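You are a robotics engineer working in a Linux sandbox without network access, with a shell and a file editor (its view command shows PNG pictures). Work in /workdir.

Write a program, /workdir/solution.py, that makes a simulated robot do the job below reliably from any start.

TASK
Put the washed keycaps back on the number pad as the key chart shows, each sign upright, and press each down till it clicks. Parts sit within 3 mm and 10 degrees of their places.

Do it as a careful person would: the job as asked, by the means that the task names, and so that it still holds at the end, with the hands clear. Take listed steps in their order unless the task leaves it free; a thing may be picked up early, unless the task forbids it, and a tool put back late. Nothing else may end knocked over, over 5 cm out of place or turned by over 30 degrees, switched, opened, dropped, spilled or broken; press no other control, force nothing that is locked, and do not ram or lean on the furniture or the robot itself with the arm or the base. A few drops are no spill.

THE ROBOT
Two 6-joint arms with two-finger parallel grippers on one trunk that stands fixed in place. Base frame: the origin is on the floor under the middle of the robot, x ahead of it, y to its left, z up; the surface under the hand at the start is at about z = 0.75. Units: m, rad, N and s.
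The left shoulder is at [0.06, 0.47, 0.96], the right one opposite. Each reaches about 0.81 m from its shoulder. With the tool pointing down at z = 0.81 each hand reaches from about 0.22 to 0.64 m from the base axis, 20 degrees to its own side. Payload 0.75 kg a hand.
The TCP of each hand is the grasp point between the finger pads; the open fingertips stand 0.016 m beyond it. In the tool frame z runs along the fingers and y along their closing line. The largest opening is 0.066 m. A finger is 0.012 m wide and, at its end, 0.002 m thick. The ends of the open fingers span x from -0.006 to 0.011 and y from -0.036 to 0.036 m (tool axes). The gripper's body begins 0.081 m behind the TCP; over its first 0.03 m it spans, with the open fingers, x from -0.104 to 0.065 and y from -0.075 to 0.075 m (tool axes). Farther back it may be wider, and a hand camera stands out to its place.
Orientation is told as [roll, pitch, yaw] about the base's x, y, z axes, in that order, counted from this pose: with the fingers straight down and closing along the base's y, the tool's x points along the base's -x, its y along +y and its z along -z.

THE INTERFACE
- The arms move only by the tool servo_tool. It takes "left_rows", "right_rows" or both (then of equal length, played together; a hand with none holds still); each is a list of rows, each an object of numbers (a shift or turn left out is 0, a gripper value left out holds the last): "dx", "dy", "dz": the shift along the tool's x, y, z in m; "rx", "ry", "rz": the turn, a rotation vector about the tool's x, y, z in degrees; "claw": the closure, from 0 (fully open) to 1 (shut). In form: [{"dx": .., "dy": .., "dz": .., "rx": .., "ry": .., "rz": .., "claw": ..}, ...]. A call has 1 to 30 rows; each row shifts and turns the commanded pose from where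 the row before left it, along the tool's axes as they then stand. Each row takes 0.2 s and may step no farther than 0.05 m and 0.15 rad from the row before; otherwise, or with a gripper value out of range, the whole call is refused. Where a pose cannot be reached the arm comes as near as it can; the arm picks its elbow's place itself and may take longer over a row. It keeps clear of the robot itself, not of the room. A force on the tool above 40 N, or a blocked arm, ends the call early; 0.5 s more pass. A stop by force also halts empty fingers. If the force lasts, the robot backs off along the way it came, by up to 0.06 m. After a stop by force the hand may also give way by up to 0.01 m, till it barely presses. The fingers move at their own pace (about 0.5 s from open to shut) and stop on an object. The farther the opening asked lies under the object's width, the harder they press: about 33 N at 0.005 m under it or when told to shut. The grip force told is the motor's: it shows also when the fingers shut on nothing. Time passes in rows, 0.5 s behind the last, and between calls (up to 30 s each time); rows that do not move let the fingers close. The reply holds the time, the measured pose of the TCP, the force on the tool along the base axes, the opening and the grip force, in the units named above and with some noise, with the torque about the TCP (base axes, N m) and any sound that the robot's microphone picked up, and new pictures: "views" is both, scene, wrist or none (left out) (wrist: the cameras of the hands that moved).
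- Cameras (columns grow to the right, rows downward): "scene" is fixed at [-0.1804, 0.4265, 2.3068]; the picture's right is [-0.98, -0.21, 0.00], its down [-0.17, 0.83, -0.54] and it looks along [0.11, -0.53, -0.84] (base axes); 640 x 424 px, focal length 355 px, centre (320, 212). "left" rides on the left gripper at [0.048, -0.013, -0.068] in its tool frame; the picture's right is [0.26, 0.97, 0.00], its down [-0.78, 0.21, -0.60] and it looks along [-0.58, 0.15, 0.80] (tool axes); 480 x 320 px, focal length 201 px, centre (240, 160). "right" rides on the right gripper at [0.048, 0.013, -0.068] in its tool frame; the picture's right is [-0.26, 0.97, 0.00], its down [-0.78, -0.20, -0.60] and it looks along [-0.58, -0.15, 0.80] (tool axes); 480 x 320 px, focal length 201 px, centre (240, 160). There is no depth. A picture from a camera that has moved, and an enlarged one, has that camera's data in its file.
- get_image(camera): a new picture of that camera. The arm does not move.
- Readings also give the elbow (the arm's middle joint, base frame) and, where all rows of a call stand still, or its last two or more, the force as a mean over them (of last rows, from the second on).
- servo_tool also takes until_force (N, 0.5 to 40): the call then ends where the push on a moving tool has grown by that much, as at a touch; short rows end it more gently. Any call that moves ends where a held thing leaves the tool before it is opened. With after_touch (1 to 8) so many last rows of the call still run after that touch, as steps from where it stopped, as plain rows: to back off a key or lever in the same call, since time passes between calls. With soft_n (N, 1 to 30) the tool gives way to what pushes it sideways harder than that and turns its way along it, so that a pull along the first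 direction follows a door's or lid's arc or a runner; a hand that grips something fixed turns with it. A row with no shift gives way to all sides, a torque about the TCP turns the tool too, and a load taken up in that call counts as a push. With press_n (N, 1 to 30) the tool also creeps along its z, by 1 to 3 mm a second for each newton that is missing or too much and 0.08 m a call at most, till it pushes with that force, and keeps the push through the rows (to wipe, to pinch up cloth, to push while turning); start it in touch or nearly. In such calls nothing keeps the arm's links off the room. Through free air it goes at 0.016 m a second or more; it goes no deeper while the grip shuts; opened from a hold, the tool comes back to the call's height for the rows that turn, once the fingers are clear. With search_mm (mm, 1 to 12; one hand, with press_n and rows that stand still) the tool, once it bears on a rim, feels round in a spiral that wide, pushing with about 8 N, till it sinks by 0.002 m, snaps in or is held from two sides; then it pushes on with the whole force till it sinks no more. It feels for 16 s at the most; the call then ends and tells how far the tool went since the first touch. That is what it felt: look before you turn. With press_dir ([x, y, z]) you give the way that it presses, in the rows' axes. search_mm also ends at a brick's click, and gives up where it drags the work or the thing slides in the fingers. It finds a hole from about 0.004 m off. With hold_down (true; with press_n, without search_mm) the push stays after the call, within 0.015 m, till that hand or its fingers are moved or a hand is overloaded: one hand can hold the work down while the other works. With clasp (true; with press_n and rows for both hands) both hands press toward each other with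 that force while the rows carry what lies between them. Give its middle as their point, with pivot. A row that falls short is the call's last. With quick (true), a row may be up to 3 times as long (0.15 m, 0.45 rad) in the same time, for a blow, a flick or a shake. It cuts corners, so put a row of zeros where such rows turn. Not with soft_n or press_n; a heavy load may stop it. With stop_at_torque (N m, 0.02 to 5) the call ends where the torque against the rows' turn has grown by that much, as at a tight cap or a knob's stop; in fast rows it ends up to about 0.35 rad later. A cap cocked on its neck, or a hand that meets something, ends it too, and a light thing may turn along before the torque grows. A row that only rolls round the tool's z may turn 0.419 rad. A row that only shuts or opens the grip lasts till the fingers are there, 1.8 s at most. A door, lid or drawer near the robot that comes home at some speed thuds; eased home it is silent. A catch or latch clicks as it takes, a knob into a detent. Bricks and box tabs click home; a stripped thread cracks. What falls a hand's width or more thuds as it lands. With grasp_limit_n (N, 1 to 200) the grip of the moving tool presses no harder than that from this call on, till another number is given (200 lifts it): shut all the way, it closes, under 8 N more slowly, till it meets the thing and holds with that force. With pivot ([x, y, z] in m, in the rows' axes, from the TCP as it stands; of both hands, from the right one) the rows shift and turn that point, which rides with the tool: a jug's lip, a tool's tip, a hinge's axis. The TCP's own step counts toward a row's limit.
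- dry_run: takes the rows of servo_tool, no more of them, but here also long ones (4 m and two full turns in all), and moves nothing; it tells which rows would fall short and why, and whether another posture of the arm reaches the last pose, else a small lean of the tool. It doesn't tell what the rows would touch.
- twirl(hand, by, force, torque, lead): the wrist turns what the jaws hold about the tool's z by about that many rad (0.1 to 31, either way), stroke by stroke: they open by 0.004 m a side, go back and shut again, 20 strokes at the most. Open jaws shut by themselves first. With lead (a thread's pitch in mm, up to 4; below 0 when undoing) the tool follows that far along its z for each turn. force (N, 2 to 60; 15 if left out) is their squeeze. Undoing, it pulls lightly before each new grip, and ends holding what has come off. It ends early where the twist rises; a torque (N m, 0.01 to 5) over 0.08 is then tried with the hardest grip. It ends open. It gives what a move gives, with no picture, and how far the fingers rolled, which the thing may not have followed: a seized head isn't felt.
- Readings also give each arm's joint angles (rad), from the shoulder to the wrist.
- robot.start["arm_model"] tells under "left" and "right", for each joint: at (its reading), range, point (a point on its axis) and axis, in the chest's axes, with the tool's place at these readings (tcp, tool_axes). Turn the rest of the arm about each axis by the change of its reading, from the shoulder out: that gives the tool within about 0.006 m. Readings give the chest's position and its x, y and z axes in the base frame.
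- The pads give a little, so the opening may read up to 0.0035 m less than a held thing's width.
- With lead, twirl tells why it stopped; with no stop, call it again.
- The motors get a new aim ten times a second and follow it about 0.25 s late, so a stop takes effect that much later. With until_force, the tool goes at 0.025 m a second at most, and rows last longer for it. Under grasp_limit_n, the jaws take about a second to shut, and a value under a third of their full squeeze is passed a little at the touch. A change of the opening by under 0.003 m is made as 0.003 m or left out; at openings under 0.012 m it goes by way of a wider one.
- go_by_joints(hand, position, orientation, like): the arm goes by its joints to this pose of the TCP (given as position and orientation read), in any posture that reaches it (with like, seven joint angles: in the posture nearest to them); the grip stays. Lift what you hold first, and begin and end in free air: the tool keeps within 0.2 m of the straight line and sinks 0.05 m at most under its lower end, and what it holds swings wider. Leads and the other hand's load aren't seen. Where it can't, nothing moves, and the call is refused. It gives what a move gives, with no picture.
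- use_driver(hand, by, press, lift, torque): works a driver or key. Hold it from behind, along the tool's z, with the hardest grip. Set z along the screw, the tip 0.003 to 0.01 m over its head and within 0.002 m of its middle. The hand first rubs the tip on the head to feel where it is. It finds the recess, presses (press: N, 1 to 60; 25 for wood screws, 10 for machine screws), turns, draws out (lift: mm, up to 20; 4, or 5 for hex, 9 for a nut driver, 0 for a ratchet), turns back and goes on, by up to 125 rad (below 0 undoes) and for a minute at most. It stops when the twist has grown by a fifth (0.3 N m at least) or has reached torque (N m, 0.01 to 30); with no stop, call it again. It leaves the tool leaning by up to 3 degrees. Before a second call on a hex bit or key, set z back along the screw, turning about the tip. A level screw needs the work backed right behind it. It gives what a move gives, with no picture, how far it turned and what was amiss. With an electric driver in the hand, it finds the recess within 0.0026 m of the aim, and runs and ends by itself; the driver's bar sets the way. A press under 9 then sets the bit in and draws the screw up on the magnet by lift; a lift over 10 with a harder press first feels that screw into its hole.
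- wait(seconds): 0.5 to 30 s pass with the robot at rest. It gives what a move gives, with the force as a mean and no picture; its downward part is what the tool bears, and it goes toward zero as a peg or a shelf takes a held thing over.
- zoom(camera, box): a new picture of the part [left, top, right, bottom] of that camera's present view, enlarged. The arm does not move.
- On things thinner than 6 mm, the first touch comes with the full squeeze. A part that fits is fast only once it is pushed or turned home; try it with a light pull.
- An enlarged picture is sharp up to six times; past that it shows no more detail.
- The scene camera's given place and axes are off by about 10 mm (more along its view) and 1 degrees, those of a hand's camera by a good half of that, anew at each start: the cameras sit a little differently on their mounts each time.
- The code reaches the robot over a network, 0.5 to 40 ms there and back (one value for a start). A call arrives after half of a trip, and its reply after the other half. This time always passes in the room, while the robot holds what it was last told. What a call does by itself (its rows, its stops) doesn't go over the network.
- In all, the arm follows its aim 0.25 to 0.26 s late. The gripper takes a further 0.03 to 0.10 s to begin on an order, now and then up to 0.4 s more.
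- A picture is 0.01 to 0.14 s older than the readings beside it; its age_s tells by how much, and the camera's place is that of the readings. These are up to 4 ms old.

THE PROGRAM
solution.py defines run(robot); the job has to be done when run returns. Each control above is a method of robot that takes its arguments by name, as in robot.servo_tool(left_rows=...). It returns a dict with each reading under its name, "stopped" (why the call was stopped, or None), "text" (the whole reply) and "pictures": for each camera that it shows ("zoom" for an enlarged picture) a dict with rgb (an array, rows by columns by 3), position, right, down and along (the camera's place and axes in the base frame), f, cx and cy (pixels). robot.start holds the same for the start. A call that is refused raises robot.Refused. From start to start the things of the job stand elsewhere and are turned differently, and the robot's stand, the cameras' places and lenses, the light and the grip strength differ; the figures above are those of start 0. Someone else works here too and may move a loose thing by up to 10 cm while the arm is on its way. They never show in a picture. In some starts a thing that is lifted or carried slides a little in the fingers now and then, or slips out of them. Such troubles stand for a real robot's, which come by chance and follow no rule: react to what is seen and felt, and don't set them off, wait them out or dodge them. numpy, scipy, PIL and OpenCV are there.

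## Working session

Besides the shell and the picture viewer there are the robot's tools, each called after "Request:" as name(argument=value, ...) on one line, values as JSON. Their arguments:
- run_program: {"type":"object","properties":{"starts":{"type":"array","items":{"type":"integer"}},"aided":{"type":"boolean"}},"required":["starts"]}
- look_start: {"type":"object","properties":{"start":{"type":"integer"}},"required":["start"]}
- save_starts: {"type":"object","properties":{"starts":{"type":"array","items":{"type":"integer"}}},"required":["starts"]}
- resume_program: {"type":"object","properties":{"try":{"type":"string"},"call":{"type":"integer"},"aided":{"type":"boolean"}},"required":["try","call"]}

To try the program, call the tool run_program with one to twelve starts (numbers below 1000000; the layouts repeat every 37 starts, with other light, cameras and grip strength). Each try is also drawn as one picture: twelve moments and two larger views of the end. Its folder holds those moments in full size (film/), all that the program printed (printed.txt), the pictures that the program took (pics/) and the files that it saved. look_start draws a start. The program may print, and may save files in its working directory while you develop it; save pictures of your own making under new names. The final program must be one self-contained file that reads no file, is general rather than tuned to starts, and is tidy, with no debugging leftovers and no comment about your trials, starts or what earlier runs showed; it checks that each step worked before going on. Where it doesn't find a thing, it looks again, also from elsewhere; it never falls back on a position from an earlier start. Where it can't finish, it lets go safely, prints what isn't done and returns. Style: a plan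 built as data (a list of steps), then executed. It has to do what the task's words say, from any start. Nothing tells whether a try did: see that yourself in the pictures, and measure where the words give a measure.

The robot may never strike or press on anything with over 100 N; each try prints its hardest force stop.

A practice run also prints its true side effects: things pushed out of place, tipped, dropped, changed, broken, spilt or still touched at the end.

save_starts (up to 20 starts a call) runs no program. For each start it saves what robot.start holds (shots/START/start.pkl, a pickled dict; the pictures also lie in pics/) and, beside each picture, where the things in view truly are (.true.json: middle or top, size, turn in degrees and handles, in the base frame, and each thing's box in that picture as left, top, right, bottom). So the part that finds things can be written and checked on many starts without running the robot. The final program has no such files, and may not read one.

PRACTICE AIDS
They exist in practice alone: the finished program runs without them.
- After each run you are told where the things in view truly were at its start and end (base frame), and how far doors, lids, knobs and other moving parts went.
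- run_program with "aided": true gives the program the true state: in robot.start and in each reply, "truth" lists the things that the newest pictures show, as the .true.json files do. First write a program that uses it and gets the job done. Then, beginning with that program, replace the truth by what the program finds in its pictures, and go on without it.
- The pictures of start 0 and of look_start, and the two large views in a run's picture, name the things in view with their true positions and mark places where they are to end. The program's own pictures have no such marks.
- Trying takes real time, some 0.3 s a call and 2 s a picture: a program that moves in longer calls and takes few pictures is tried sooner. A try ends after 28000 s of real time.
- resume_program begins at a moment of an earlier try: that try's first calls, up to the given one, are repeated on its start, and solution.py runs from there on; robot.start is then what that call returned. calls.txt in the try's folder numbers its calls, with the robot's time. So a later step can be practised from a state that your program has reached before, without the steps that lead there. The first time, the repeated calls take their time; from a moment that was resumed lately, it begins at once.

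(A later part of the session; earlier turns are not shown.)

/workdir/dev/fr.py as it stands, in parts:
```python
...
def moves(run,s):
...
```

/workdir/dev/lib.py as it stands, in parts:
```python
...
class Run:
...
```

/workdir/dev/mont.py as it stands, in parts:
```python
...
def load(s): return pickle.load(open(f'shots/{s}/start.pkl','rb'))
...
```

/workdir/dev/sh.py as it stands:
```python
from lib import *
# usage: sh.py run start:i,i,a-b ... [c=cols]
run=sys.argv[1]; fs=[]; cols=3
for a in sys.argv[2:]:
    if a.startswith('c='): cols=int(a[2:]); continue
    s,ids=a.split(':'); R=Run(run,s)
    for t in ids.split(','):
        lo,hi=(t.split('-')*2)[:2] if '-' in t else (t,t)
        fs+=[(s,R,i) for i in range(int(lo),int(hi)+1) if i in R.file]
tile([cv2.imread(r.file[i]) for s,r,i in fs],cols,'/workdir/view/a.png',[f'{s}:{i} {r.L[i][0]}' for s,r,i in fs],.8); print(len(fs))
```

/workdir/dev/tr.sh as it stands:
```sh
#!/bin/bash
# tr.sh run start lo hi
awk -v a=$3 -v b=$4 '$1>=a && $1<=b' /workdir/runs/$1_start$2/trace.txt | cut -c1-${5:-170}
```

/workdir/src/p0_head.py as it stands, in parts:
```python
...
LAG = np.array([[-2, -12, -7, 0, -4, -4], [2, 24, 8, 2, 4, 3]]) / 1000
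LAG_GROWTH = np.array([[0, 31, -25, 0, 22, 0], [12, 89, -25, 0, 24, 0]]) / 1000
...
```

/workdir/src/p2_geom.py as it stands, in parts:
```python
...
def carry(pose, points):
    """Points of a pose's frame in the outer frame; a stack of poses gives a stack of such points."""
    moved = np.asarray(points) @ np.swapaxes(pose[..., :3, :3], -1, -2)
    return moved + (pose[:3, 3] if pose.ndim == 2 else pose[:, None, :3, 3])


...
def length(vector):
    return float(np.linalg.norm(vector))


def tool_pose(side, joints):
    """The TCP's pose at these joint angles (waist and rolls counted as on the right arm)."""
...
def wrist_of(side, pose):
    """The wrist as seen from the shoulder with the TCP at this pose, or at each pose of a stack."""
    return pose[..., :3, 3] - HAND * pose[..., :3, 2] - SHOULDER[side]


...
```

Request:
run_program(starts=[41,42,54,65,67,72,3,6,7,13,25,36])

```text
start 41: the program ran to its end; ended at 928 s after 706 calls; force stops 0; side effects: none; picture: runs/016_start41/film.png
truly, at the start (base frame, m): number pad middle [0.499, -0.021, 0.768], turned 78.0 degrees; keycap middle [0.383, 0.252, 0.764], turned 12.0 degrees; keycap middle [0.558, -0.243, 0.764], turned -69.0 degrees; keycap middle [0.343, 0.308, 0.764], turned -71.0 degrees; keycap middle [0.559, 0.316, 0.764], turned -158.0 degrees; keycap middle [0.455, 0.145, 0.764], turned -88.0 degrees; keycap middle [0.471, -0.159, 0.764], turned -84.0 degrees; keycap middle [0.371, 0.138, 0.764], turned -99.0 degrees; long keycap middle [0.552, 0.143, 0.764], turned -107.0 degrees; keycap middle [0.454, 0.316, 0.764], turned -81.0 degrees; keycap middle [0.496, 0.255, 0.764], turned 150.0 degrees; keycap middle [0.454, -0.364, 0.764], turned -165.0 degrees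; keycap middle [0.385, -0.368, 0.764], turned 171.0 degrees; keycap middle [0.562, -0.33, 0.764], turned -105.0 degrees; keycap middle [0.437, -0.257, 0.764], turned 14.0 degrees; long keycap middle [0.317, -0.234, 0.764], turned -107.0 degrees
truly, at the end (base frame, m): number pad middle [0.499, -0.026, 0.768], turned 77.0 degrees; keycap middle [0.431, -0.061, 0.782], turned 76.0 degrees; keycap middle [0.439, -0.029, 0.782], turned 77.0 degrees; keycap middle [0.447, 0.003, 0.782], turned 77.0 degrees; keycap middle [0.454, 0.035, 0.782], turned 77.0 degrees; keycap middle [0.464, -0.069, 0.782], turned 77.0 degrees; keycap middle [0.471, -0.036, 0.782], turned 77.0 degrees; keycap middle [0.479, -0.004, 0.782], turned 76.0 degrees; long keycap middle [0.503, 0.024, 0.782], turned 77.0 degrees; keycap middle [0.496, -0.076, 0.782], turned 76.0 degrees; keycap middle [0.503, -0.044, 0.782], turned 77.0 degrees; keycap middle [0.511, -0.012, 0.782], turned 77.0 degrees; keycap middle [0.528, -0.084, 0.782], turned 77.0 degrees; keycap middle [0.535, -0.052, 0.782], turned 77.0 degrees; keycap middle [0.543, -0.02, 0.782], turned 77.0 degrees; long keycap middle [0.567, 0.009, 0.782], turned 77.0 degrees
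All caps are on their stems and pressed home.
calls 706 clock 1049

start 42: the program ran to its end; ended at 1003 s after 827 calls; force stops 0; side effects: none; picture: runs/016_start42/film.png
truly, at the start (base frame, m): number pad middle [0.495, -0.01, 0.768], turned -90.0 degrees; keycap middle [0.372, 0.228, 0.764], turned -92.0 degrees; keycap middle [0.544, -0.241, 0.764], turned -10.0 degrees; keycap middle [0.377, 0.306, 0.764], turned -70.0 degrees; keycap middle [0.573, 0.293, 0.764], turned 25.0 degrees; keycap middle [0.459, 0.145, 0.764], turned -89.0 degrees; keycap middle [0.492, -0.162, 0.764], turned 97.0 degrees; keycap middle [0.375, 0.14, 0.764], turned -100.0 degrees; long keycap middle [0.556, 0.142, 0.764], turned -108.0 degrees; keycap middle [0.461, 0.316, 0.764], turned -82.0 degrees; keycap middle [0.463, 0.228, 0.764], turned -110.0 degrees; keycap middle [0.461, -0.334, 0.764], turned -99.0 degrees; keycap middle [0.375, -0.335, 0.764], turned -76.0 degrees; keycap middle [0.555, -0.289, 0.764], turned -155.0 degrees; keycap middle [0.441, -0.252, 0.764], turned -76.0 degrees; long keycap middle [0.276, -0.188, 0.762], turned 171.0 degrees
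truly, at the end (base frame, m): number pad middle [0.497, -0.013, 0.768], turned -91.0 degrees; keycap middle [0.556, 0.036, 0.782], turned -91.0 degrees; keycap middle [0.555, 0.003, 0.782], turned -91.0 degrees; keycap middle [0.555, -0.03, 0.782], turned -91.0 degrees; keycap middle [0.555, -0.063, 0.782], turned -91.0 degrees; keycap middle [0.523, 0.036, 0.782], turned -91.0 degrees; keycap middle [0.522, 0.003, 0.782], turned -91.0 degrees; keycap middle [0.522, -0.03, 0.782], turned -92.0 degrees; long keycap middle [0.505, -0.063, 0.782], turned -91.0 degrees; keycap middle [0.49, 0.037, 0.782], turned -92.0 degrees; keycap middle [0.489, 0.004, 0.782], turned -91.0 degrees; keycap middle [0.489, -0.029, 0.782], turned -90.0 degrees; keycap middle [0.457, 0.037, 0.782], turned -91.0 degrees; keycap middle [0.456, 0.004, 0.782], turned -90.0 degrees; keycap middle [0.456, -0.029, 0.782], turned -91.0 degrees; long keycap middle [0.439, -0.062, 0.782], turned -91.0 degrees
373 seat/pick Setback: cap / is not where it was.
All caps are on their stems and pressed home.
calls 827 clock 1117

start 54: the program ran to its end; ended at 965 s after 804 calls; force stops 0; side effects: none; picture: runs/016_start54/film.png
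truly, at the start (base frame, m): number pad middle [0.445, -0.06, 0.768], turned -90.0 degrees; keycap middle [0.322, 0.178, 0.764], turned -92.0 degrees; keycap middle [0.506, -0.295, 0.764], turned -70.0 degrees; keycap middle [0.327, 0.256, 0.764], turned -70.0 degrees; keycap middle [0.501, 0.263, 0.764], turned -86.0 degrees; keycap middle [0.409, 0.095, 0.764], turned -89.0 degrees; keycap middle [0.373, -0.168, 0.764], turned 176.0 degrees; keycap middle [0.325, 0.09, 0.764], turned -100.0 degrees; long keycap middle [0.506, 0.092, 0.764], turned -108.0 degrees; keycap middle [0.411, 0.266, 0.764], turned -82.0 degrees; keycap middle [0.413, 0.179, 0.764], turned -110.0 degrees; keycap middle [0.411, -0.384, 0.764], turned -99.0 degrees; keycap middle [0.232, -0.405, 0.763], turned -32.0 degrees; keycap middle [0.544, -0.361, 0.764], turned 25.0 degrees; keycap middle [0.364, -0.295, 0.764], turned 1.0 degrees; long keycap middle [0.28, -0.306, 0.764], turned 122.0 degrees
truly, at the end (base frame, m): number pad middle [0.441, -0.059, 0.768], turned -89.0 degrees; keycap middle [0.499, -0.008, 0.782], turned -90.0 degrees; keycap middle [0.499, -0.041, 0.782], turned -89.0 degrees; keycap middle [0.5, -0.074, 0.782], turned -90.0 degrees; keycap middle [0.5, -0.107, 0.782], turned -90.0 degrees; keycap middle [0.466, -0.009, 0.782], turned -89.0 degrees; keycap middle [0.466, -0.042, 0.782], turned -90.0 degrees; keycap middle [0.467, -0.075, 0.782], turned -90.0 degrees; long keycap middle [0.451, -0.108, 0.782], turned -89.0 degrees; keycap middle [0.433, -0.009, 0.782], turned -90.0 degrees; keycap middle [0.433, -0.042, 0.782], turned -90.0 degrees; keycap middle [0.434, -0.075, 0.782], turned -89.0 degrees; keycap middle [0.4, -0.009, 0.782], turned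 -89.0 degrees; keycap middle [0.4, -0.042, 0.782], turned -90.0 degrees; keycap middle [0.401, -0.075, 0.782], turned -89.0 degrees; long keycap middle [0.385, -0.109, 0.782], turned -89.0 degrees
125 shift/see_held Setback: cap 1 cannot be made out in the hand.
361 seat/thread/see_held Setback: cap 9 cannot be made out in the hand.
465 seat/pick Setback: cap NUM is not where it was.
695 seat/thread Setback: cap 4 sits askew in the hand.
All caps are on their stems and pressed home.
calls 804 clock 1021

start 65: the program ran to its end; ended at 1669 s after 1112 calls; force stops 0; side effects: none; picture: runs/016_start65/film.png
truly, at the start (base frame, m): number pad middle [0.495, -0.06, 0.768], turned -90.0 degrees; keycap middle [0.408, 0.222, 0.764], turned 150.0 degrees; keycap middle [0.556, -0.295, 0.764], turned -70.0 degrees; keycap middle [0.319, 0.251, 0.764], turned 155.0 degrees; keycap middle [0.632, 0.243, 0.762], turned 9.0 degrees; keycap middle [0.459, 0.095, 0.764], turned -89.0 degrees; keycap middle [0.447, -0.215, 0.764], turned -43.0 degrees; keycap middle [0.375, 0.09, 0.764], turned -100.0 degrees; long keycap middle [0.556, 0.092, 0.764], turned -108.0 degrees; keycap middle [0.461, 0.266, 0.764], turned -82.0 degrees; keycap middle [0.499, 0.193, 0.764], turned -62.0 degrees; keycap middle [0.461, -0.384, 0.764], turned -99.0 degrees; keycap middle [0.375, -0.385, 0.764], turned -76.0 degrees; keycap middle [0.558, -0.382, 0.764], turned -106.0 degrees; keycap middle [0.465, -0.296, 0.764], turned -75.0 degrees; long keycap middle [0.373, -0.294, 0.764], turned -104.0 degrees
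truly, at the end (base frame, m): number pad middle [0.492, -0.057, 0.768], turned -89.0 degrees; keycap middle [0.55, -0.007, 0.782], turned -89.0 degrees; keycap middle [0.55, -0.04, 0.782], turned -89.0 degrees; keycap middle [0.551, -0.073, 0.782], turned -89.0 degrees; keycap middle [0.551, -0.106, 0.782], turned -89.0 degrees; keycap middle [0.517, -0.008, 0.782], turned -90.0 degrees; keycap middle [0.517, -0.041, 0.782], turned -89.0 degrees; keycap middle [0.518, -0.074, 0.782], turned -89.0 degrees; long keycap middle [0.502, -0.107, 0.782], turned -89.0 degrees; keycap middle [0.484, -0.008, 0.782], turned -89.0 degrees; keycap middle [0.484, -0.041, 0.782], turned -89.0 degrees; keycap middle [0.485, -0.074, 0.782], turned -89.0 degrees; keycap middle [0.451, -0.009, 0.782], turned -90.0 degrees; keycap middle [0.451, -0.042, 0.782], turned -89.0 degrees; keycap middle [0.452, -0.075, 0.782], turned -90.0 degrees; long keycap middle [0.436, -0.108, 0.782], turned -89.0 degrees
Setback: cap - is not in sight.
Setback: cap - is not in sight.
1050 shift/see_held Setback: cap - cannot be made out in the hand.
All caps are on their stems and pressed home.
calls 1112 clock 2082

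start 67: the program ran to its end; ended at 848 s after 742 calls; force stops 0; side effects: none; picture: runs/016_start67/film.png
truly, at the start (base frame, m): number pad middle [0.495, -0.11, 0.768], turned -90.0 degrees; keycap middle [0.372, 0.128, 0.764], turned -92.0 degrees; keycap middle [0.545, -0.329, 0.764], turned 13.0 degrees; keycap middle [0.377, 0.206, 0.764], turned -70.0 degrees; keycap middle [0.551, 0.213, 0.764], turned -86.0 degrees; keycap middle [0.459, 0.045, 0.764], turned -89.0 degrees; keycap middle [0.47, -0.26, 0.764], turned -85.0 degrees; keycap middle [0.375, 0.04, 0.764], turned -100.0 degrees; long keycap middle [0.556, 0.042, 0.764], turned -108.0 degrees; keycap middle [0.461, 0.216, 0.764], turned -82.0 degrees; keycap middle [0.463, 0.128, 0.764], turned -110.0 degrees; keycap middle [0.461, -0.434, 0.764], turned -99.0 degrees; keycap middle [0.279, -0.395, 0.762], turned -73.0 degrees; keycap middle [0.558, -0.432, 0.764], turned -106.0 degrees; keycap middle [0.446, -0.354, 0.764], turned 130.0 degrees; long keycap middle [0.373, -0.344, 0.764], turned -104.0 degrees
truly, at the end (base frame, m): number pad middle [0.487, -0.105, 0.768], turned -88.0 degrees; keycap middle [0.543, -0.054, 0.782], turned -89.0 degrees; keycap middle [0.544, -0.087, 0.782], turned -88.0 degrees; keycap middle [0.545, -0.12, 0.782], turned -89.0 degrees; keycap middle [0.546, -0.153, 0.782], turned -89.0 degrees; keycap middle [0.51, -0.055, 0.782], turned -89.0 degrees; keycap middle [0.511, -0.088, 0.782], turned -89.0 degrees; keycap middle [0.512, -0.121, 0.782], turned -89.0 degrees; long keycap middle [0.497, -0.154, 0.782], turned -88.0 degrees; keycap middle [0.477, -0.056, 0.782], turned -88.0 degrees; keycap middle [0.478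, -0.089, 0.782], turned -88.0 degrees; keycap middle [0.479, -0.122, 0.782], turned -89.0 degrees; keycap middle [0.444, -0.057, 0.782], turned -89.0 degrees; keycap middle [0.445, -0.09, 0.782], turned -88.0 degrees; keycap middle [0.446, -0.123, 0.782], turned -88.0 degrees; long keycap middle [0.431, -0.156, 0.782], turned -88.0 degrees
93 seat/thread Setback: cap 1 sits askew in the hand.
235 seat/thread Setback: cap 2 sits askew in the hand.
419 seat/pick Setback: cap NUM is not where it was.
All caps are on their stems and pressed home.
calls 742 clock 892

start 72: the program ran to its end; ended at 914 s after 774 calls; force stops 0; side effects: none; picture: runs/016_start72/film.png
truly, at the start (base frame, m): number pad middle [0.545, 0.04, 0.768], turned -90.0 degrees; keycap middle [0.422, 0.278, 0.764], turned -92.0 degrees; keycap middle [0.571, -0.188, 0.764], turned 19.0 degrees; keycap middle [0.426, 0.356, 0.764], turned -70.0 degrees; keycap middle [0.618, 0.357, 0.764], turned -96.0 degrees; keycap middle [0.509, 0.195, 0.764], turned -89.0 degrees; keycap middle [0.52, -0.11, 0.764], turned -85.0 degrees; keycap middle [0.425, 0.19, 0.764], turned -100.0 degrees; long keycap middle [0.606, 0.192, 0.764], turned -108.0 degrees; keycap middle [0.511, 0.366, 0.764], turned -82.0 degrees; keycap middle [0.513, 0.279, 0.764], turned -110.0 degrees; keycap middle [0.608, -0.282, 0.764], turned -106.0 degrees; keycap middle [0.515, -0.195, 0.764], turned -75.0 degrees; long keycap middle [0.333, -0.192, 0.764], turned -67.0 degrees; long keycap middle [0.604, 0.271, 0.764], turned -71.0 degrees; keycap middle [0.426, -0.111, 0.764], turned -84.0 degrees
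truly, at the end (base frame, m): number pad middle [0.556, 0.055, 0.768], turned -87.0 degrees; keycap middle [0.611, 0.108, 0.782], turned -87.0 degrees; keycap middle [0.613, 0.075, 0.782], turned -87.0 degrees; keycap middle [0.615, 0.042, 0.782], turned -87.0 degrees; keycap middle [0.617, 0.009, 0.782], turned -86.0 degrees; keycap middle [0.578, 0.106, 0.782], turned -87.0 degrees; keycap middle [0.58, 0.073, 0.782], turned -87.0 degrees; keycap middle [0.582, 0.04, 0.782], turned -87.0 degrees; long keycap middle [0.567, 0.006, 0.782], turned -86.0 degrees; keycap middle [0.545, 0.104, 0.782], turned -87.0 degrees; keycap middle [0.547, 0.071, 0.782], turned -87.0 degrees; keycap middle [0.549, 0.038, 0.782], turned -87.0 degrees; keycap middle [0.512, 0.102, 0.782], turned -87.0 degrees; keycap middle [0.514, 0.069, 0.782], turned -88.0 degrees; keycap middle [0.516, 0.036, 0.782], turned -86.0 degrees; long keycap middle [0.502, 0.003, 0.782], turned -88.0 degrees
115 clear_way/shift/pick Setback: cap 5 is not where it was.
All caps are on their stems and pressed home.
calls 774 clock 966

start 3: the program ran to its end; ended at 838 s after 721 calls; force stops 0; side effects: none; picture: runs/016_start3/film.png
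truly, at the start (base frame, m): number pad middle [0.545, 0.09, 0.768], turned -90.0 degrees; keycap middle [0.422, 0.328, 0.764], turned -92.0 degrees; keycap middle [0.606, -0.145, 0.764], turned -70.0 degrees; keycap middle [0.384, 0.398, 0.764], turned 30.0 degrees; keycap middle [0.638, 0.417, 0.764], turned -104.0 degrees; keycap middle [0.509, 0.245, 0.764], turned -89.0 degrees; keycap middle [0.543, -0.074, 0.764], turned -99.0 degrees; keycap middle [0.425, 0.24, 0.764], turned -100.0 degrees; long keycap middle [0.606, 0.242, 0.764], turned -108.0 degrees; keycap middle [0.511, 0.416, 0.764], turned -82.0 degrees; keycap middle [0.513, 0.329, 0.764], turned -110.0 degrees; keycap middle [0.511, -0.234, 0.764], turned -99.0 degrees; keycap middle [0.34, -0.175, 0.764], turned 162.0 degrees; keycap middle [0.641, -0.223, 0.764], turned 141.0 degrees; keycap middle [0.515, -0.145, 0.764], turned -75.0 degrees; long keycap middle [0.393, -0.144, 0.764], turned 165.0 degrees
truly, at the end (base frame, m): number pad middle [0.546, 0.092, 0.768], turned -90.0 degrees; keycap middle [0.604, 0.142, 0.782], turned -90.0 degrees; keycap middle [0.604, 0.109, 0.782], turned -90.0 degrees; keycap middle [0.604, 0.076, 0.782], turned -90.0 degrees; keycap middle [0.603, 0.043, 0.782], turned -90.0 degrees; keycap middle [0.571, 0.142, 0.782], turned -90.0 degrees; keycap middle [0.571, 0.109, 0.782], turned -90.0 degrees; keycap middle [0.571, 0.076, 0.782], turned -90.0 degrees; long keycap middle [0.554, 0.043, 0.782], turned -89.0 degrees; keycap middle [0.538, 0.142, 0.782], turned -90.0 degrees; keycap middle [0.538, 0.109, 0.782], turned -90.0 degrees; keycap middle [0.538, 0.076, 0.782], turned -90.0 degrees; keycap middle [0.505, 0.142, 0.782], turned -90.0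 degrees; keycap middle [0.505, 0.109, 0.782], turned -90.0 degrees; keycap middle [0.505, 0.076, 0.782], turned -89.0 degrees; long keycap middle [0.488, 0.043, 0.782], turned -90.0 degrees
All caps are on their stems and pressed home.
calls 721 clock 882

start 6: the program ran to its end; ended at 1144 s after 896 calls; force stops 0; side effects: none; picture: runs/016_start6/film.png
truly, at the start (base frame, m): number pad middle [0.545, -0.06, 0.768], turned -90.0 degrees; keycap middle [0.422, 0.178, 0.764], turned -92.0 degrees; keycap middle [0.606, -0.295, 0.764], turned -70.0 degrees; keycap middle [0.364, 0.244, 0.764], turned -68.0 degrees; keycap middle [0.624, 0.247, 0.764], turned -52.0 degrees; keycap middle [0.509, 0.095, 0.764], turned -89.0 degrees; keycap middle [0.565, -0.208, 0.764], turned 104.0 degrees; keycap middle [0.425, 0.09, 0.764], turned -100.0 degrees; long keycap middle [0.606, 0.092, 0.764], turned -108.0 degrees; keycap middle [0.463, 0.248, 0.764], turned 5.0 degrees; keycap middle [0.513, 0.178, 0.764], turned -110.0 degrees; keycap middle [0.511, -0.384, 0.764], turned -99.0 degrees; keycap middle [0.353, -0.358, 0.764], turned -79.0 degrees; keycap middle [0.608, -0.382, 0.764], turned -106.0 degrees; keycap middle [0.515, -0.296, 0.764], turned -75.0 degrees; long keycap middle [0.352, -0.289, 0.764], turned -51.0 degrees
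truly, at the end (base frame, m): number pad middle [0.542, -0.065, 0.768], turned -90.0 degrees; keycap middle [0.6, -0.016, 0.782], turned -90.0 degrees; keycap middle [0.6, -0.049, 0.782], turned -90.0 degrees; keycap middle [0.6, -0.082, 0.782], turned -91.0 degrees; keycap middle [0.6, -0.115, 0.782], turned -90.0 degrees; keycap middle [0.567, -0.016, 0.782], turned -90.0 degrees; keycap middle [0.567, -0.049, 0.782], turned -90.0 degrees; keycap middle [0.567, -0.082, 0.782], turned -90.0 degrees; long keycap middle [0.55, -0.115, 0.782], turned -90.0 degrees; keycap middle [0.534, -0.016, 0.782], turned -90.0 degrees; keycap middle [0.534, -0.049, 0.782], turned -90.0 degrees; keycap middle [0.534, -0.082, 0.782], turned -89.0 degrees; keycap middle [0.501, -0.015, 0.782], turned -90.0 degrees; keycap middle [0.501, -0.048, 0.782], turned -90.0 degrees; keycap middle [0.501, -0.081, 0.782], turned -90.0 degrees; long keycap middle [0.484, -0.114, 0.782], turned -90.0 degrees
340 seat/pick Setback: cap 9 is not where it was.
720 check Setback: these caps do not look right: DEL.
752 check Setback: these caps do not look right: DEL.
786 check Setback: these caps do not look right: DEL.
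819 check Setback: these caps do not look right: DEL.
852 check Setback: these caps do not look right: DEL.
All caps are on their stems and pressed home.
calls 896 clock 1311

start 7: the program ran to its end; ended at 910 s after 797 calls; force stops 0; side effects: none; picture: runs/016_start7/film.png
truly, at the start (base frame, m): number pad middle [0.545, -0.01, 0.768], turned -90.0 degrees; keycap middle [0.462, 0.279, 0.764], turned -146.0 degrees; keycap middle [0.606, -0.245, 0.764], turned -70.0 degrees; keycap middle [0.36, 0.297, 0.764], turned -24.0 degrees; keycap middle [0.569, 0.32, 0.764], turned -39.0 degrees; keycap middle [0.509, 0.145, 0.764], turned -89.0 degrees; keycap middle [0.52, -0.16, 0.764], turned -85.0 degrees; keycap middle [0.425, 0.14, 0.764], turned -100.0 degrees; long keycap middle [0.606, 0.142, 0.764], turned -108.0 degrees; keycap middle [0.511, 0.316, 0.764], turned -82.0 degrees; keycap middle [0.55, 0.254, 0.764], turned 58.0 degrees; keycap middle [0.511, -0.334, 0.764], turned -99.0 degrees; keycap middle [0.354, -0.322, 0.764], turned -142.0 degrees; keycap middle [0.608, -0.332, 0.764], turned -106.0 degrees; keycap middle [0.503, -0.27, 0.764], turned -21.0 degrees; long keycap middle [0.423, -0.244, 0.764], turned -104.0 degrees
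truly, at the end (base frame, m): number pad middle [0.552, -0.016, 0.768], turned -92.0 degrees; keycap middle [0.612, 0.032, 0.782], turned -92.0 degrees; keycap middle [0.611, -0.001, 0.782], turned -92.0 degrees; keycap middle [0.61, -0.034, 0.782], turned -92.0 degrees; keycap middle [0.609, -0.067, 0.782], turned -92.0 degrees; keycap middle [0.579, 0.033, 0.782], turned -93.0 degrees; keycap middle [0.578, 0.0, 0.782], turned -92.0 degrees; keycap middle [0.577, -0.033, 0.782], turned -92.0 degrees; long keycap middle [0.559, -0.066, 0.782], turned -91.0 degrees; keycap middle [0.546, 0.034, 0.782], turned -92.0 degrees; keycap middle [0.545, 0.001, 0.782], turned -92.0 degrees; keycap middle [0.544, -0.032, 0.782], turned -92.0 degrees; keycap middle [0.513, 0.035, 0.782], turned -92.0 degrees; keycap middle [0.512, 0.002, 0.782], turned -91.0 degrees; keycap middle [0.511, -0.031, 0.782], turned -90.0 degrees; long keycap middle [0.493, -0.064, 0.782], turned -91.0 degrees
All caps are on their stems and pressed home.
calls 797 clock 961

start 13: the program ran to its end; ended at 1004 s after 886 calls; force stops 0; side effects: none; picture: runs/016_start13/film.png
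truly, at the start (base frame, m): number pad middle [0.545, 0.04, 0.768], turned -90.0 degrees; keycap middle [0.422, 0.278, 0.764], turned -92.0 degrees; keycap middle [0.596, -0.191, 0.764], turned 144.0 degrees; keycap middle [0.427, 0.356, 0.764], turned -70.0 degrees; keycap middle [0.601, 0.363, 0.764], turned -86.0 degrees; keycap middle [0.509, 0.195, 0.764], turned -89.0 degrees; keycap middle [0.521, -0.093, 0.764], turned 88.0 degrees; keycap middle [0.425, 0.19, 0.764], turned -100.0 degrees; long keycap middle [0.606, 0.192, 0.764], turned -108.0 degrees; keycap middle [0.511, 0.366, 0.764], turned -82.0 degrees; keycap middle [0.512, 0.266, 0.764], turned 4.0 degrees; keycap middle [0.511, -0.284, 0.764], turned -99.0 degrees; keycap middle [0.344, -0.305, 0.764], turned -129.0 degrees; keycap middle [0.608, -0.282, 0.764], turned -106.0 degrees; keycap middle [0.451, -0.17, 0.764], turned -33.0 degrees; long keycap middle [0.393, -0.202, 0.764], turned -11.0 degrees
truly, at the end (base frame, m): number pad middle [0.552, 0.046, 0.768], turned -88.0 degrees; keycap middle [0.608, 0.097, 0.782], turned -88.0 degrees; keycap middle [0.609, 0.064, 0.782], turned -88.0 degrees; keycap middle [0.61, 0.031, 0.782], turned -88.0 degrees; keycap middle [0.611, -0.002, 0.782], turned -88.0 degrees; keycap middle [0.575, 0.096, 0.782], turned -88.0 degrees; keycap middle [0.576, 0.063, 0.782], turned -88.0 degrees; keycap middle [0.577, 0.03, 0.782], turned -88.0 degrees; long keycap middle [0.562, -0.003, 0.782], turned -88.0 degrees; keycap middle [0.542, 0.095, 0.782], turned -88.0 degrees; keycap middle [0.543, 0.062, 0.782], turned -88.0 degrees; keycap middle [0.544, 0.029, 0.782], turned -88.0 degrees; keycap middle [0.509, 0.094, 0.782], turned -89.0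 degrees; keycap middle [0.51, 0.061, 0.782], turned -87.0 degrees; keycap middle [0.511, 0.028, 0.782], turned -87.0 degrees; long keycap middle [0.496, -0.005, 0.782], turned -88.0 degrees
188 seat/pick Setback: cap NUM is not where it was.
All caps are on their stems and pressed home.
calls 886 clock 1124

start 25: the program ran to its end; ended at 1050 s after 927 calls; force stops 0; side effects: none; picture: runs/016_start25/film.png
truly, at the start (base frame, m): number pad middle [0.532, 0.042, 0.768], turned -89.0 degrees; keycap middle [0.406, 0.278, 0.764], turned -91.0 degrees; keycap middle [0.56, -0.185, 0.764], turned 97.0 degrees; keycap middle [0.409, 0.356, 0.764], turned -70.0 degrees; keycap middle [0.635, 0.344, 0.764], turned 35.0 degrees; keycap middle [0.495, 0.197, 0.764], turned -89.0 degrees; keycap middle [0.496, -0.098, 0.764], turned 174.0 degrees; keycap middle [0.41, 0.19, 0.764], turned -99.0 degrees; long keycap middle [0.591, 0.194, 0.764], turned -107.0 degrees; keycap middle [0.494, 0.367, 0.764], turned -82.0 degrees; keycap middle [0.498, 0.28, 0.764], turned -109.0 degrees; keycap middle [0.503, -0.283, 0.764], turned -99.0 degrees; keycap middle [0.382, -0.275, 0.764], turned -125.0 degrees; keycap middle [0.593, -0.238, 0.764], turned -50.0 degrees; keycap middle [0.506, -0.194, 0.764], turned -74.0 degrees; long keycap middle [0.413, -0.194, 0.764], turned -103.0 degrees
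truly, at the end (base frame, m): number pad middle [0.541, 0.052, 0.768], turned -86.0 degrees; keycap middle [0.596, 0.105, 0.782], turned -86.0 degrees; keycap middle [0.598, 0.072, 0.782], turned -85.0 degrees; keycap middle [0.6, 0.039, 0.782], turned -85.0 degrees; keycap middle [0.603, 0.007, 0.782], turned -85.0 degrees; keycap middle [0.563, 0.103, 0.782], turned -85.0 degrees; keycap middle [0.565, 0.07, 0.782], turned -86.0 degrees; keycap middle [0.567, 0.037, 0.782], turned -85.0 degrees; long keycap middle [0.553, 0.003, 0.782], turned -86.0 degrees; keycap middle [0.53, 0.101, 0.782], turned -85.0 degrees; keycap middle [0.532, 0.068, 0.782], turned -86.0 degrees; keycap middle [0.535, 0.035, 0.782], turned -86.0 degrees; keycap middle [0.497, 0.098, 0.782], turned -86.0 degrees; keycap middle [0.499, 0.065, 0.782], turned -85.0 degrees; keycap middle [0.502, 0.032, 0.782], turned -85.0 degrees; long keycap middle [0.488, -0.002, 0.782], turned -86.0 degrees
147 slide Setback: the number pad is not where it was.
All caps are on their stems and pressed home.
calls 927 clock 1136

start 36: the program ran to its end; ended at 1534 s after 1374 calls; force stops 0; side effects: none; picture: runs/016_start36/film.png
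truly, at the start (base frame, m): number pad middle [0.537, -0.013, 0.768], turned -89.0 degrees; keycap middle [0.436, 0.254, 0.764], turned 101.0 degrees; keycap middle [0.596, -0.228, 0.764], turned 118.0 degrees; keycap middle [0.363, 0.308, 0.764], turned -94.0 degrees; keycap middle [0.625, 0.299, 0.764], turned -36.0 degrees; keycap middle [0.499, 0.142, 0.764], turned -88.0 degrees; keycap middle [0.528, -0.178, 0.764], turned -162.0 degrees; keycap middle [0.414, 0.135, 0.764], turned -99.0 degrees; long keycap middle [0.595, 0.14, 0.764], turned -106.0 degrees; keycap middle [0.497, 0.312, 0.764], turned -81.0 degrees; keycap middle [0.501, 0.225, 0.764], turned -109.0 degrees; keycap middle [0.51, -0.337, 0.764], turned -98.0 degrees; keycap middle [0.392, -0.364, 0.764], turned 180.0 degrees; keycap middle [0.607, -0.333, 0.764], turned -105.0 degrees; keycap middle [0.512, -0.249, 0.764], turned -74.0 degrees; long keycap middle [0.378, -0.237, 0.764], turned -146.0 degrees
truly, at the end (base frame, m): number pad middle [0.542, -0.01, 0.768], turned -86.0 degrees; keycap middle [0.596, 0.044, 0.782], turned -86.0 degrees; keycap middle [0.599, 0.011, 0.782], turned -86.0 degrees; keycap middle [0.601, -0.022, 0.782], turned -86.0 degrees; keycap middle [0.604, -0.055, 0.782], turned -86.0 degrees; keycap middle [0.563, 0.041, 0.782], turned -86.0 degrees; keycap middle [0.566, 0.008, 0.782], turned -85.0 degrees; keycap middle [0.569, -0.025, 0.782], turned -85.0 degrees; long keycap middle [0.555, -0.059, 0.782], turned -106.0 degrees; keycap middle [0.531, 0.039, 0.782], turned -85.0 degrees; keycap middle [0.533, 0.006, 0.782], turned -86.0 degrees; keycap middle [0.536, -0.027, 0.782], turned -86.0 degrees; keycap middle [0.498, 0.036, 0.782], turned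 -86.0 degrees; keycap middle [0.5, 0.003, 0.782], turned -85.0 degrees; keycap middle [0.363, -0.291, 0.764], turned -76.0 degrees; long keycap middle [0.489, -0.064, 0.782], turned -75.0 degrees
167 slide/drag Setback: the right arm did not get through (stopped in row 9 (right hand): the held thing left the tool; the commanded pose is now the measured one).
495 shift/pick Setback: cap 7 is not where it was.
924 slide Setback: the number pad is not where it was.
967 slide Setback: the number pad is not where it was.
1008 press Setback: cap 3 is not on its stem.
1022 press Setback: cap DEL is not on its stem.
1042 press Setback: cap ENT does not go down.
1063 press Setback: cap ENT does not go down.
1083 press Setback: cap ENT does not go down.
1103 press Setback: cap ENT does not go down.
1123 press Setback: cap ENT does not go down.
1130 seat/pick Setback: cap DEL is not where it was.
1137 shift/pick Setback: cap 3 is not where it was.
1141 shift Setback: cap DEL cannot be reached.
1146 shift Setback: cap DEL cannot be reached.
1152 shift Setback: cap DEL cannot be reached.
1158 shift Setback: cap 3 cannot be reached.
1164 shift Setback: cap 3 cannot be reached.
1169 shift Setback: cap 3 cannot be reached.
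1184 check Setback: these caps do not look right: ENT.
1203 check Setback: these caps do not look right: ENT.
1222 check Setback: these caps do not look right: ENT.
1240 check Setback: these caps do not look right: ENT.
1256 check Setback: these caps do not look right: ENT.
1310 slide Setback: the number pad is not where it was.
1342 clear_way/shift Setback: cap 3 cannot be reached.
1352 clear_way/shift Setback: cap 3 cannot be reached.
Not done: cap 3 is not on its stem; cap ENT is not pressed home; cap DEL is not on its stem.
calls 1374 clock 1699
```

```bash
cd /workdir; cp solution.py dev/good_016.py
dev/tr.sh 016 36 150 215 150; echo ...; dev/tr.sh 016 36 885 1025 150
```

```text
 151 .caps 17 missing []
 151 slide <449,-234,777,y-89,t0>
 153 .pad [ 2.  -0.4 -0.1 -0.   0.2  0.1] 
 155 .pad [ 0.9 -0.8 -0.  -0.1 -0.  -0.1] 
 158 .desc [ 1.   1.3 -0.9 -0.2  0.   0.1] 0.541
 159 .drag r <449,-234,777,y-89,t0> False
 160 ..pad [-1.  -0.2  0.  -0.1  0.2 -0.1] 
 162 ..pad [-1.6 -2.8 -4.1 -1.1 -0.7  2.3] 
 164 ..pad [-1.  -0.9 -1.2  0.  -0.2  1.1] 
 166 ..pad [-1.  -0.9 -1.9 -0.5 -0.2  1.4] 
 167 ..HEARD None stopped in row 9 (right hand): the held thing left the tool; the commanded pose is now the measured one
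 167 ..SETBACK the right arm did not get through (stopped in row 9 (right hand): the held thing left the tool; the commanded pose is now the measured 
 171 find_pad
 173 scan [ 416. -237.  772.]
 179 caps 17 missing []
 179 clear_way
 179 .scan [ 449. -234.  772.]
 189 .caps 17 missing []
 189 slide <449,-234,777,y-89,t0>
 191 .pad [ 3.4 -1.1 -1.2  0.   0.3 -0. ] 
 193 .pad [ 0.1 -0.7  0.   0.1  0.2  0.1] 
 196 .desc [ 0.4 -1.7  2.7  0.1  0.2  0.4] 0.5
 197 .drag r <449,-234,777,y-89,t0> False
 198 ..pad [ 0.7 -0.  -0.2  0.5  0.3  0.1] 
 200 ..pad [ 0.3  1.1 -3.8 -0.4 -1.4  0.9] 
 202 ..pad [-0.3  0.1 -0.5 -0.9 -0.6  0.6] 
 204 ..pad [-0.   0.1 -0.4 -0.3 -0.  -0.9] 
 206 ..pad [ 0.3 -0.  -0.4  0.3 -0.2 -0.6] 
 208 ..pad [-0.2 -0.  -0.5 -0.5 -0.1 -0.3] 
 210 ..pad [ 0.1  0.1 -0.4 -0.1  0.1 -0.2] 
 212 ..pad [ 0.1 -0.1 -0.6 -0.3 -0.   0. ] 
 214 ..pad [ 0.3  0.1 -0.5 -0.3 -0.5 -0.1] 
...
 887 .pad [-0.2 -0.  -0.7 -0.4 -0.3 -0.1] 
 887 slid <545,-20,777,y-91,t0>
 887 check
 889 clear_way
 889 .scan [ 457. -236.  772.]
 897 .caps 0 missing []
 897 slide <457,-236,775,y-75,t0>
 899 .pad [-0.3 -1.5 -0.6  0.2 -0.1 -0.1] 
 901 .pad [-0.1 -0.3 -0.4  0.   0.  -0. ] 
 903 .desc [-2.1 -0.7 -1.   0.2 -0.4 -0.4] 0.558
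 904 .drag r <457,-236,775,y-75,t0> True
 905 ..pad [ 0.1  0.5  0.2 -0.  -0.1 -0.1] 
 906 ..HEARD pop None
 907 ..NOPAD [0. 0. 0. 0. 0. 0.] 
 908 ..HEARD pop None
 909 ..NOPAD [0. 0. 0. 0. 0. 0.] 
 910 ..HEARD snap None
 911 ..NOPAD [0. 0. 0. 0. 0. 0.] 
 913 ..NOPAD [0. 0. 0. 0. 0. 0.] 
 915 ..NOPAD [0. 0. 0. 0. 0. 0.] 
 920 .NOPAD [0. 0. 0. 0. 0. 0.] 
 922 .NOPAD [0. 0. 0. 0. 0. 0.] 
 924 .NOPAD [0. 0. 0. 0. 0. 0.] 
 924 .SETBACK the number pad is not where it was
 924 find_pad
 928 scan [ 398. -268.  772.]
 931 caps 0 missing []
 931 clear_way
 931 .scan [ 457. -236.  772.]
 940 .caps 0 missing []
 940 slide <457,-236,775,y-75,t0>
 942 .pad [ 2.6  0.7 -0.4  0.2  0.3  0.2] 
 944 .pad [ 0.  -0.3  0.1 -0.  -0.1  0. ] 
 946 .desc [ 0.2 -0.2  0.6  0.3  0.1  0.3] 0.548
 947 .drag r <457,-236,775,y-75,t0> True
 948 ..pad [ 0.1  0.  -0.   0.1  0.2  0.1] 
 949 ..HEARD pop None
 950 ..pad [-1.5  0.4 -4.1 -0.7  0.1  1.9] 
 952 ..NOPAD [0. 0. 0. 0. 0. 0.] 
 953 ..HEARD pop None
 954 ..NOPAD [0. 0. 0. 0. 0. 0.] 
 955 ..HEARD snap None
 956 ..NOPAD [0. 0. 0. 0. 0. 0.] 
 958 ..NOPAD [0. 0. 0. 0. 0. 0.] 
 963 .NOPAD [0. 0. 0. 0. 0. 0.] 
 965 .NOPAD [0. 0. 0. 0. 0. 0.] 
 967 .NOPAD [0. 0. 0. 0. 0. 0.] 
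 967 .SETBACK the number pad is not where it was
 967 find_pad
 970 scan [ 428. -259.  772.]
 975 caps 0 missing []
 975 clear_way
 975 .scan [ 457. -236.  772.]
 984 .caps 0 missing []
 984 slide <457,-236,775,y-75,t0>
 986 .pad [ 2.3 -0.5 -0.1  0.2  0.3  0.3] 
 988 .pad [-0.1  0.   0.  -0.  -0.1  0. ] 
 990 .desc [ 0.7 -0.2  1.2 -0.2  0.2  0.4] 0.521
 991 .drag r <457,-236,775,y-75,t0> True
 992 ..pad [ 0.1 -0.4  0.  -0.1 -0.2 -0.1] 
 994 ..pad [ 0.1 -0.3 -0.3 -0.3 -0.2  0.1] 
 996 ..pad [ 0.  -0.1 -0.3 -0.5 -0.2  0. ] 
 998 ..pad [ 0.2 -0.5 -0.7 -0.4 -0.1  0.1] 
1000 ..pad [ 0.1 -0.2 -0.7 -0.1 -0.3  0.2] 
1005 .pad [-0.4  0.5  0.  -0.  -0.  -0. ] 
1005 slid <458,-229,777,y-75,t1>
1005 press 11
1007 .pad [-0.5  0.4 -0.6 -0.1 -0.3 -0.3] 
1008 .SETBACK cap 3 is not on its stem
1008 find_pad
1010 scan [ 429. -252.  772.]
1019 caps 1 missing []
1019 press 16
1021 .pad [ 0.9 -0.7 -0.1 -0.   0.3  0.1] 
1022 .SETBACK cap DEL is not on its stem
1022 find_pad
1024 scan [ 400. -256.  772.]
```

```bash
cd /workdir; dev/tr.sh 016 36 215 245 150; echo ...; dev/tr.sh 016 36 850 887 150; python3 dev/sh.py 016 36:159,165,197,215,904,906,908,912,927 c=3
```

```text
 216 ..pad [ 0.2  0.1 -0.7 -0.4 -0.4  0. ] 
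 218 ..pad [ 0.1  0.1 -0.6 -0.5 -0.4  0.1] 
 220 ..pad [ 0.3  0.2 -0.4 -0.2 -0.2 -0.2] 
 222 ..pad [ 0.1  0.1 -0.6 -0.3 -0.4 -0. ] 
 224 ..pad [ 0.3  0.  -0.9 -0.3 -0.4 -0. ] 
 230 .pad [-0.2  0.8 -1.  -1.1 -0.6  0.1] 
 230 slid <447,-226,775,y-75,t0>
 230 choose_workplace
 230 right <457,-236,775,y-75,t0> <505,-15,756,y1,t0> [167. 397.] {'9': '<425,133,772,y-98,t0>', '7': '<509,140,772,y-88,t0>', '+': '<606,139,772,y-10
 230 seat 1
 230 .pick r 1 <0,0,8,y0,t0>
 238 ..desc [-0.1 -0.9  1.1  0.1  0.1  0.4] 0.353
 240 .thread r 9
 242 ..pad [-4.6 -1.8  0.4  0.5 -0.1 -0. ] [ 4.5  3.1 39.1 -0.8  0.2 -0. ]
 243 ..held [ 0.2 -0.1  2.1  0.  -0.2  0.2] 0.0213
 245 ..held [-0.   0.  -0.  -0.2 -0.1  0.1] 0.0213
...
 851 .pad [-0.9 -0.9  0.4 -0.1  0.2  0.3] 
 853 .desc [-2.1  0.3  1.5  0.3  0.   0.1] 0.332
 854 .drag r <539,-14,777,y-89,t0> True
 855 ..pad [-0.2  0.1  0.1 -0.   0.   0.1] 
 857 ..pad [-0.5 -1.1  1.2  0.6  0.9  0.7] 
 859 ..pad [ 0.  -0.4  0.7  0.1  0.6 -0.1] 
 861 ..pad [-0.  -0.2  0.4  0.1  0.6 -0.1] 
 863 ..pad [ 0.2 -0.1  0.4 -0.1  0.6 -0.2] 
 865 ..pad [-0.  -0.1  0.5  0.1  0.4 -0.1] 
 866 ..HEARD pop None
 867 ..pad [ 1.4  1.8 -1.5  0.1 -0.7 -1.6] 
 868 ..HEARD snap None
 869 ..pad [-0.4 -0.7  0.8 -0.1  1.  -0.2] 
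 871 ..pad [ 0.6 -0.2 -1.3 -0.4 -1.  -0.5] 
 873 ..pad [-0.  -0.2 -0.4 -0.1  0.4 -0.2] 
 875 ..pad [ 0.1 -0.4 -1.  -0.4 -0.3 -0.2] 
 877 ..pad [ 0.  -0.2 -0.6 -0.1 -0.3 -0.3] 
 879 ..pad [ 0.4 -0.1 -1.1 -0.4 -0.5 -0.3] 
 881 ..pad [ 0.2 -0.2 -0.9 -0.2 -0.3 -0.2] 
 887 .pad [-0.2 -0.  -0.7 -0.4 -0.3 -0.1] 
 887 slid <545,-20,777,y-91,t0>
 887 check
9
```

View /workdir/view/a.png

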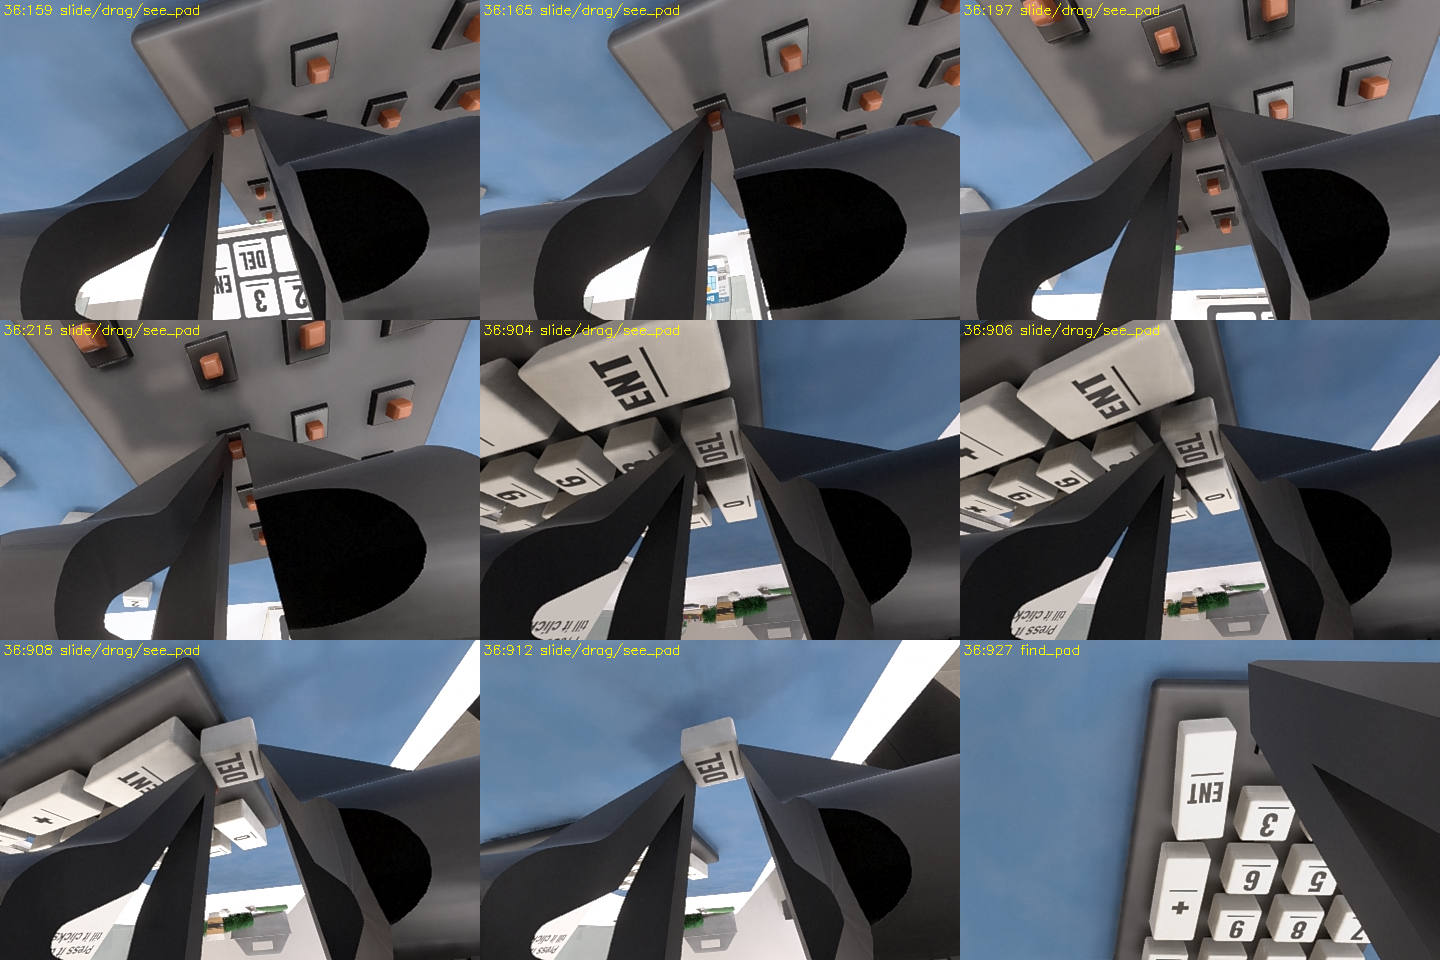

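```bash
cd /workdir/dev; cat > dr.py <<'E'
from fr import *
import re
S=(41,42,54,65,67,72,3,6,7,13,25,36)
X=[]
for s in S:
    R=Run('016',s); first=[e for e in R.L if e[1]=='servo_tool'][0]
    # aims from relative rows, anchored by free-air lag model is unknown -> use start readings of the run
    try: st=pickle.load(open(f'/workdir/shots/{s%37}/start.pkl','rb'))
    except Exception as e: print(e)
    M=moves('016',s); out=[]; z0=None
    for m in M:
        if 'slide' in m['tag'] and m['claw']==1: z0=m['P'][2,3]; p0=m['P'][:3,3]; out.append('|')
        if 'drag' in m['tag']:
            a=tool_pose(m['side'],m['A'][-1]); d=m['P'][:3,3]-p0; p0=m['P'][:3,3]
            out.append(f"{1e3*length(d[:2]):.0f}/{1e3*(m['P'][2,3]-z0):+.0f}")
            if length(d[:2])>.02:
                u=d*(1,1,0)/length(d[:2]); tip=lambda q:carry(tool_pose(m['side'],q),[0,0,.012])
                J=np.array([(tip(m['q']+1e-5*np.eye(6)[j])-tip(m['q']))/1e-5 for j in range(6)])
                way=np.sign(m['A'][-2]-m['A'][-4]); lag=LAG+LAG_GROWTH*(length(wrist_of(m['side'],m['P'])[:2])-.4)
                X.append((J@u,m['q']-m['A'][-1]-np.where(way>0,lag[0],lag[1]),m['F']@u,m['F'][2],out.count('|')>1,s==M[0]['s'] and s<37))
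    print(s,' '.join(out)[:230])
for back in (0,1):
    Y=[x for x in X if x[4]==back]; J=np.array([x[0] for x in Y]); E=np.array([x[1] for x in Y])
    print(len(Y),'F',np.percentile([x[2] for x in Y],[10,50,90]),'Fz',np.percentile([x[3] for x in Y],[10,50,90]))
    print(' lever',J.mean(0).round(3),np.abs(J).mean(0).round(3)); print(' err',(E.mean(0)*1e3).round(1)); print(' slope',((J*E).sum(0)/(J*J).sum(0)).round(3),'res',((E-J*(J*E).sum(0)/(J*J).sum(0)).std(0)*1e3).round(1))
E
python3 dr.py
```

```text
41 | 48/+0 49/+0 48/+1 | 43/-1 44/-1 44/-2 12/-2
42 | 48/-0 46/-1 45/-1 40/-1 1/-1 | 42/-0 43/+0 43/+0 45/+0 4/+0 1/+0 1/+0
54 | 49/-0 48/-0 6/-0 | 44/+0 44/-0 15/+0
65 | 49/+0 48/+0 41/+0 | 47/-0 48/-0 45/-0
67 | 47/+0 47/+0 11/+1 | 43/-0 43/-1 13/-0 2/-0 0/-0 0/-0 0/-0 0/-0 0/-1 0/-1 0/-1 0/-1 0/-1 0/-1
72 | 47/+0 47/+1 46/+1 46/+2 22/+2 | 44/-0 43/-1 43/-1 40/-1 32/-1 1/-1 1/-1 0/-1 0/-1 0/-1 0/-1 0/-1 0/-2 0/-2
3 | 47/+0 47/+0 47/+0 18/+0 | 42/-0 45/-0 45/-0 24/-0
6 | 45/+5 46/+5 48/+6 19/+6 | 43/-1 42/-1 44/-1 23/-1
7 | 47/+0 46/+0 47/+1 46/+1 37/+1 | 40/-0 41/-0 41/-1 42/-1 42/-1 13/-1 1/-1 0/-0 0/+0 0/+0 1/+1 1/-0 1/-0 0/-1
13 | 47/-0 46/-0 45/-0 46/-0 33/-0 | 44/+0 43/+0 43/+0 44/+1 42/+1 0/+1 0/+1 0/+1 0/+1 0/+1 1/+1 0/+1 0/+1 0/+2 | 47/-0 47/-0 46/-0 45/-1 34/-1 1/-0 0/-0 0/-0 0/-0 0/-1 0/-1 | 41/-0 43/+0 42/+0 42/+0 41/+1 5/+1 0/+1 1/+1 1/+1 0/+1 0/
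25 | 48/+0 48/+0 48/+0 28/+0 | 44/-1 43/-1 42/-1 41/-2 36/-2 3/-2 1/-2 0/-1 0/-1 1/-1 0/-1 1/-1 1/-1 1/-1 | 46/-0 46/-0 46/-0 45/-0 20/-1 | 44/-1 43/-1 42/-2 43/-2 33/-2 1/-2 0/-2 1/-2 0/-2 0/-2 1/-2 0/-2 1/-2 1/-2
36 | 46/+2 46/+3 45/+3 48/+6 | 38/+4 25/+4 1/+4 0/+4 0/+4 0/+4 0/+4 0/+4 0/+4 0/+4 0/+4 0/+4 0/+4 0/+4 | 45/-1 45/-1 45/-2 45/-2 42/-2 11/-2 0/-2 3/-0 0/-2 0/-2 0/-2 0/-2 0/-2 0/-2 | 49/+6 53/+4 51/+2 50/-0 44/-3 | 44/+4 40/+8 47/+7 
43 F [-17.2674 -14.6771 -11.7541] Fz [-6.74 -4.5  -0.52]
 lever [ 0.015  0.168  0.378 -0.002  0.202  0.   ] [0.149 0.168 0.378 0.024 0.202 0.   ]
 err [-27.  -17.4  20.3  14.7  -5.6 -40.7]
 slope [-0.259 -0.116  0.057 -0.013 -0.02     nan] res [78.9 92.4 73.8 30.9 43.   nan]
86 F [-24.8778 -20.5002 -13.2266] Fz [-3.1   4.65  8.15]
 lever [-0.023 -0.079 -0.159 -0.019 -0.102  0.   ] [0.188 0.157 0.337 0.05  0.19  0.   ]
 err [ -8.3  -9.8  26.1   1.4  -6.4 -11.9]
 slope [-0.003  0.09  -0.066 -0.099 -0.007    nan] res [51.9 71.5 76.5  7.9 31.2  nan]/workdir/dev/dr.py:25: RuntimeWarning: invalid value encountered in divide
  print(' lever',J.mean(0).round(3),np.abs(J).mean(0).round(3)); print(' err',(E.mean(0)*1e3).round(1)); print(' slope',((J*E).sum(0)/(J*J).sum(0)).round(3),'res',((E-J*(J*E).sum(0)/(J*J).sum(0)).std(0)*1e3).round(1))
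```

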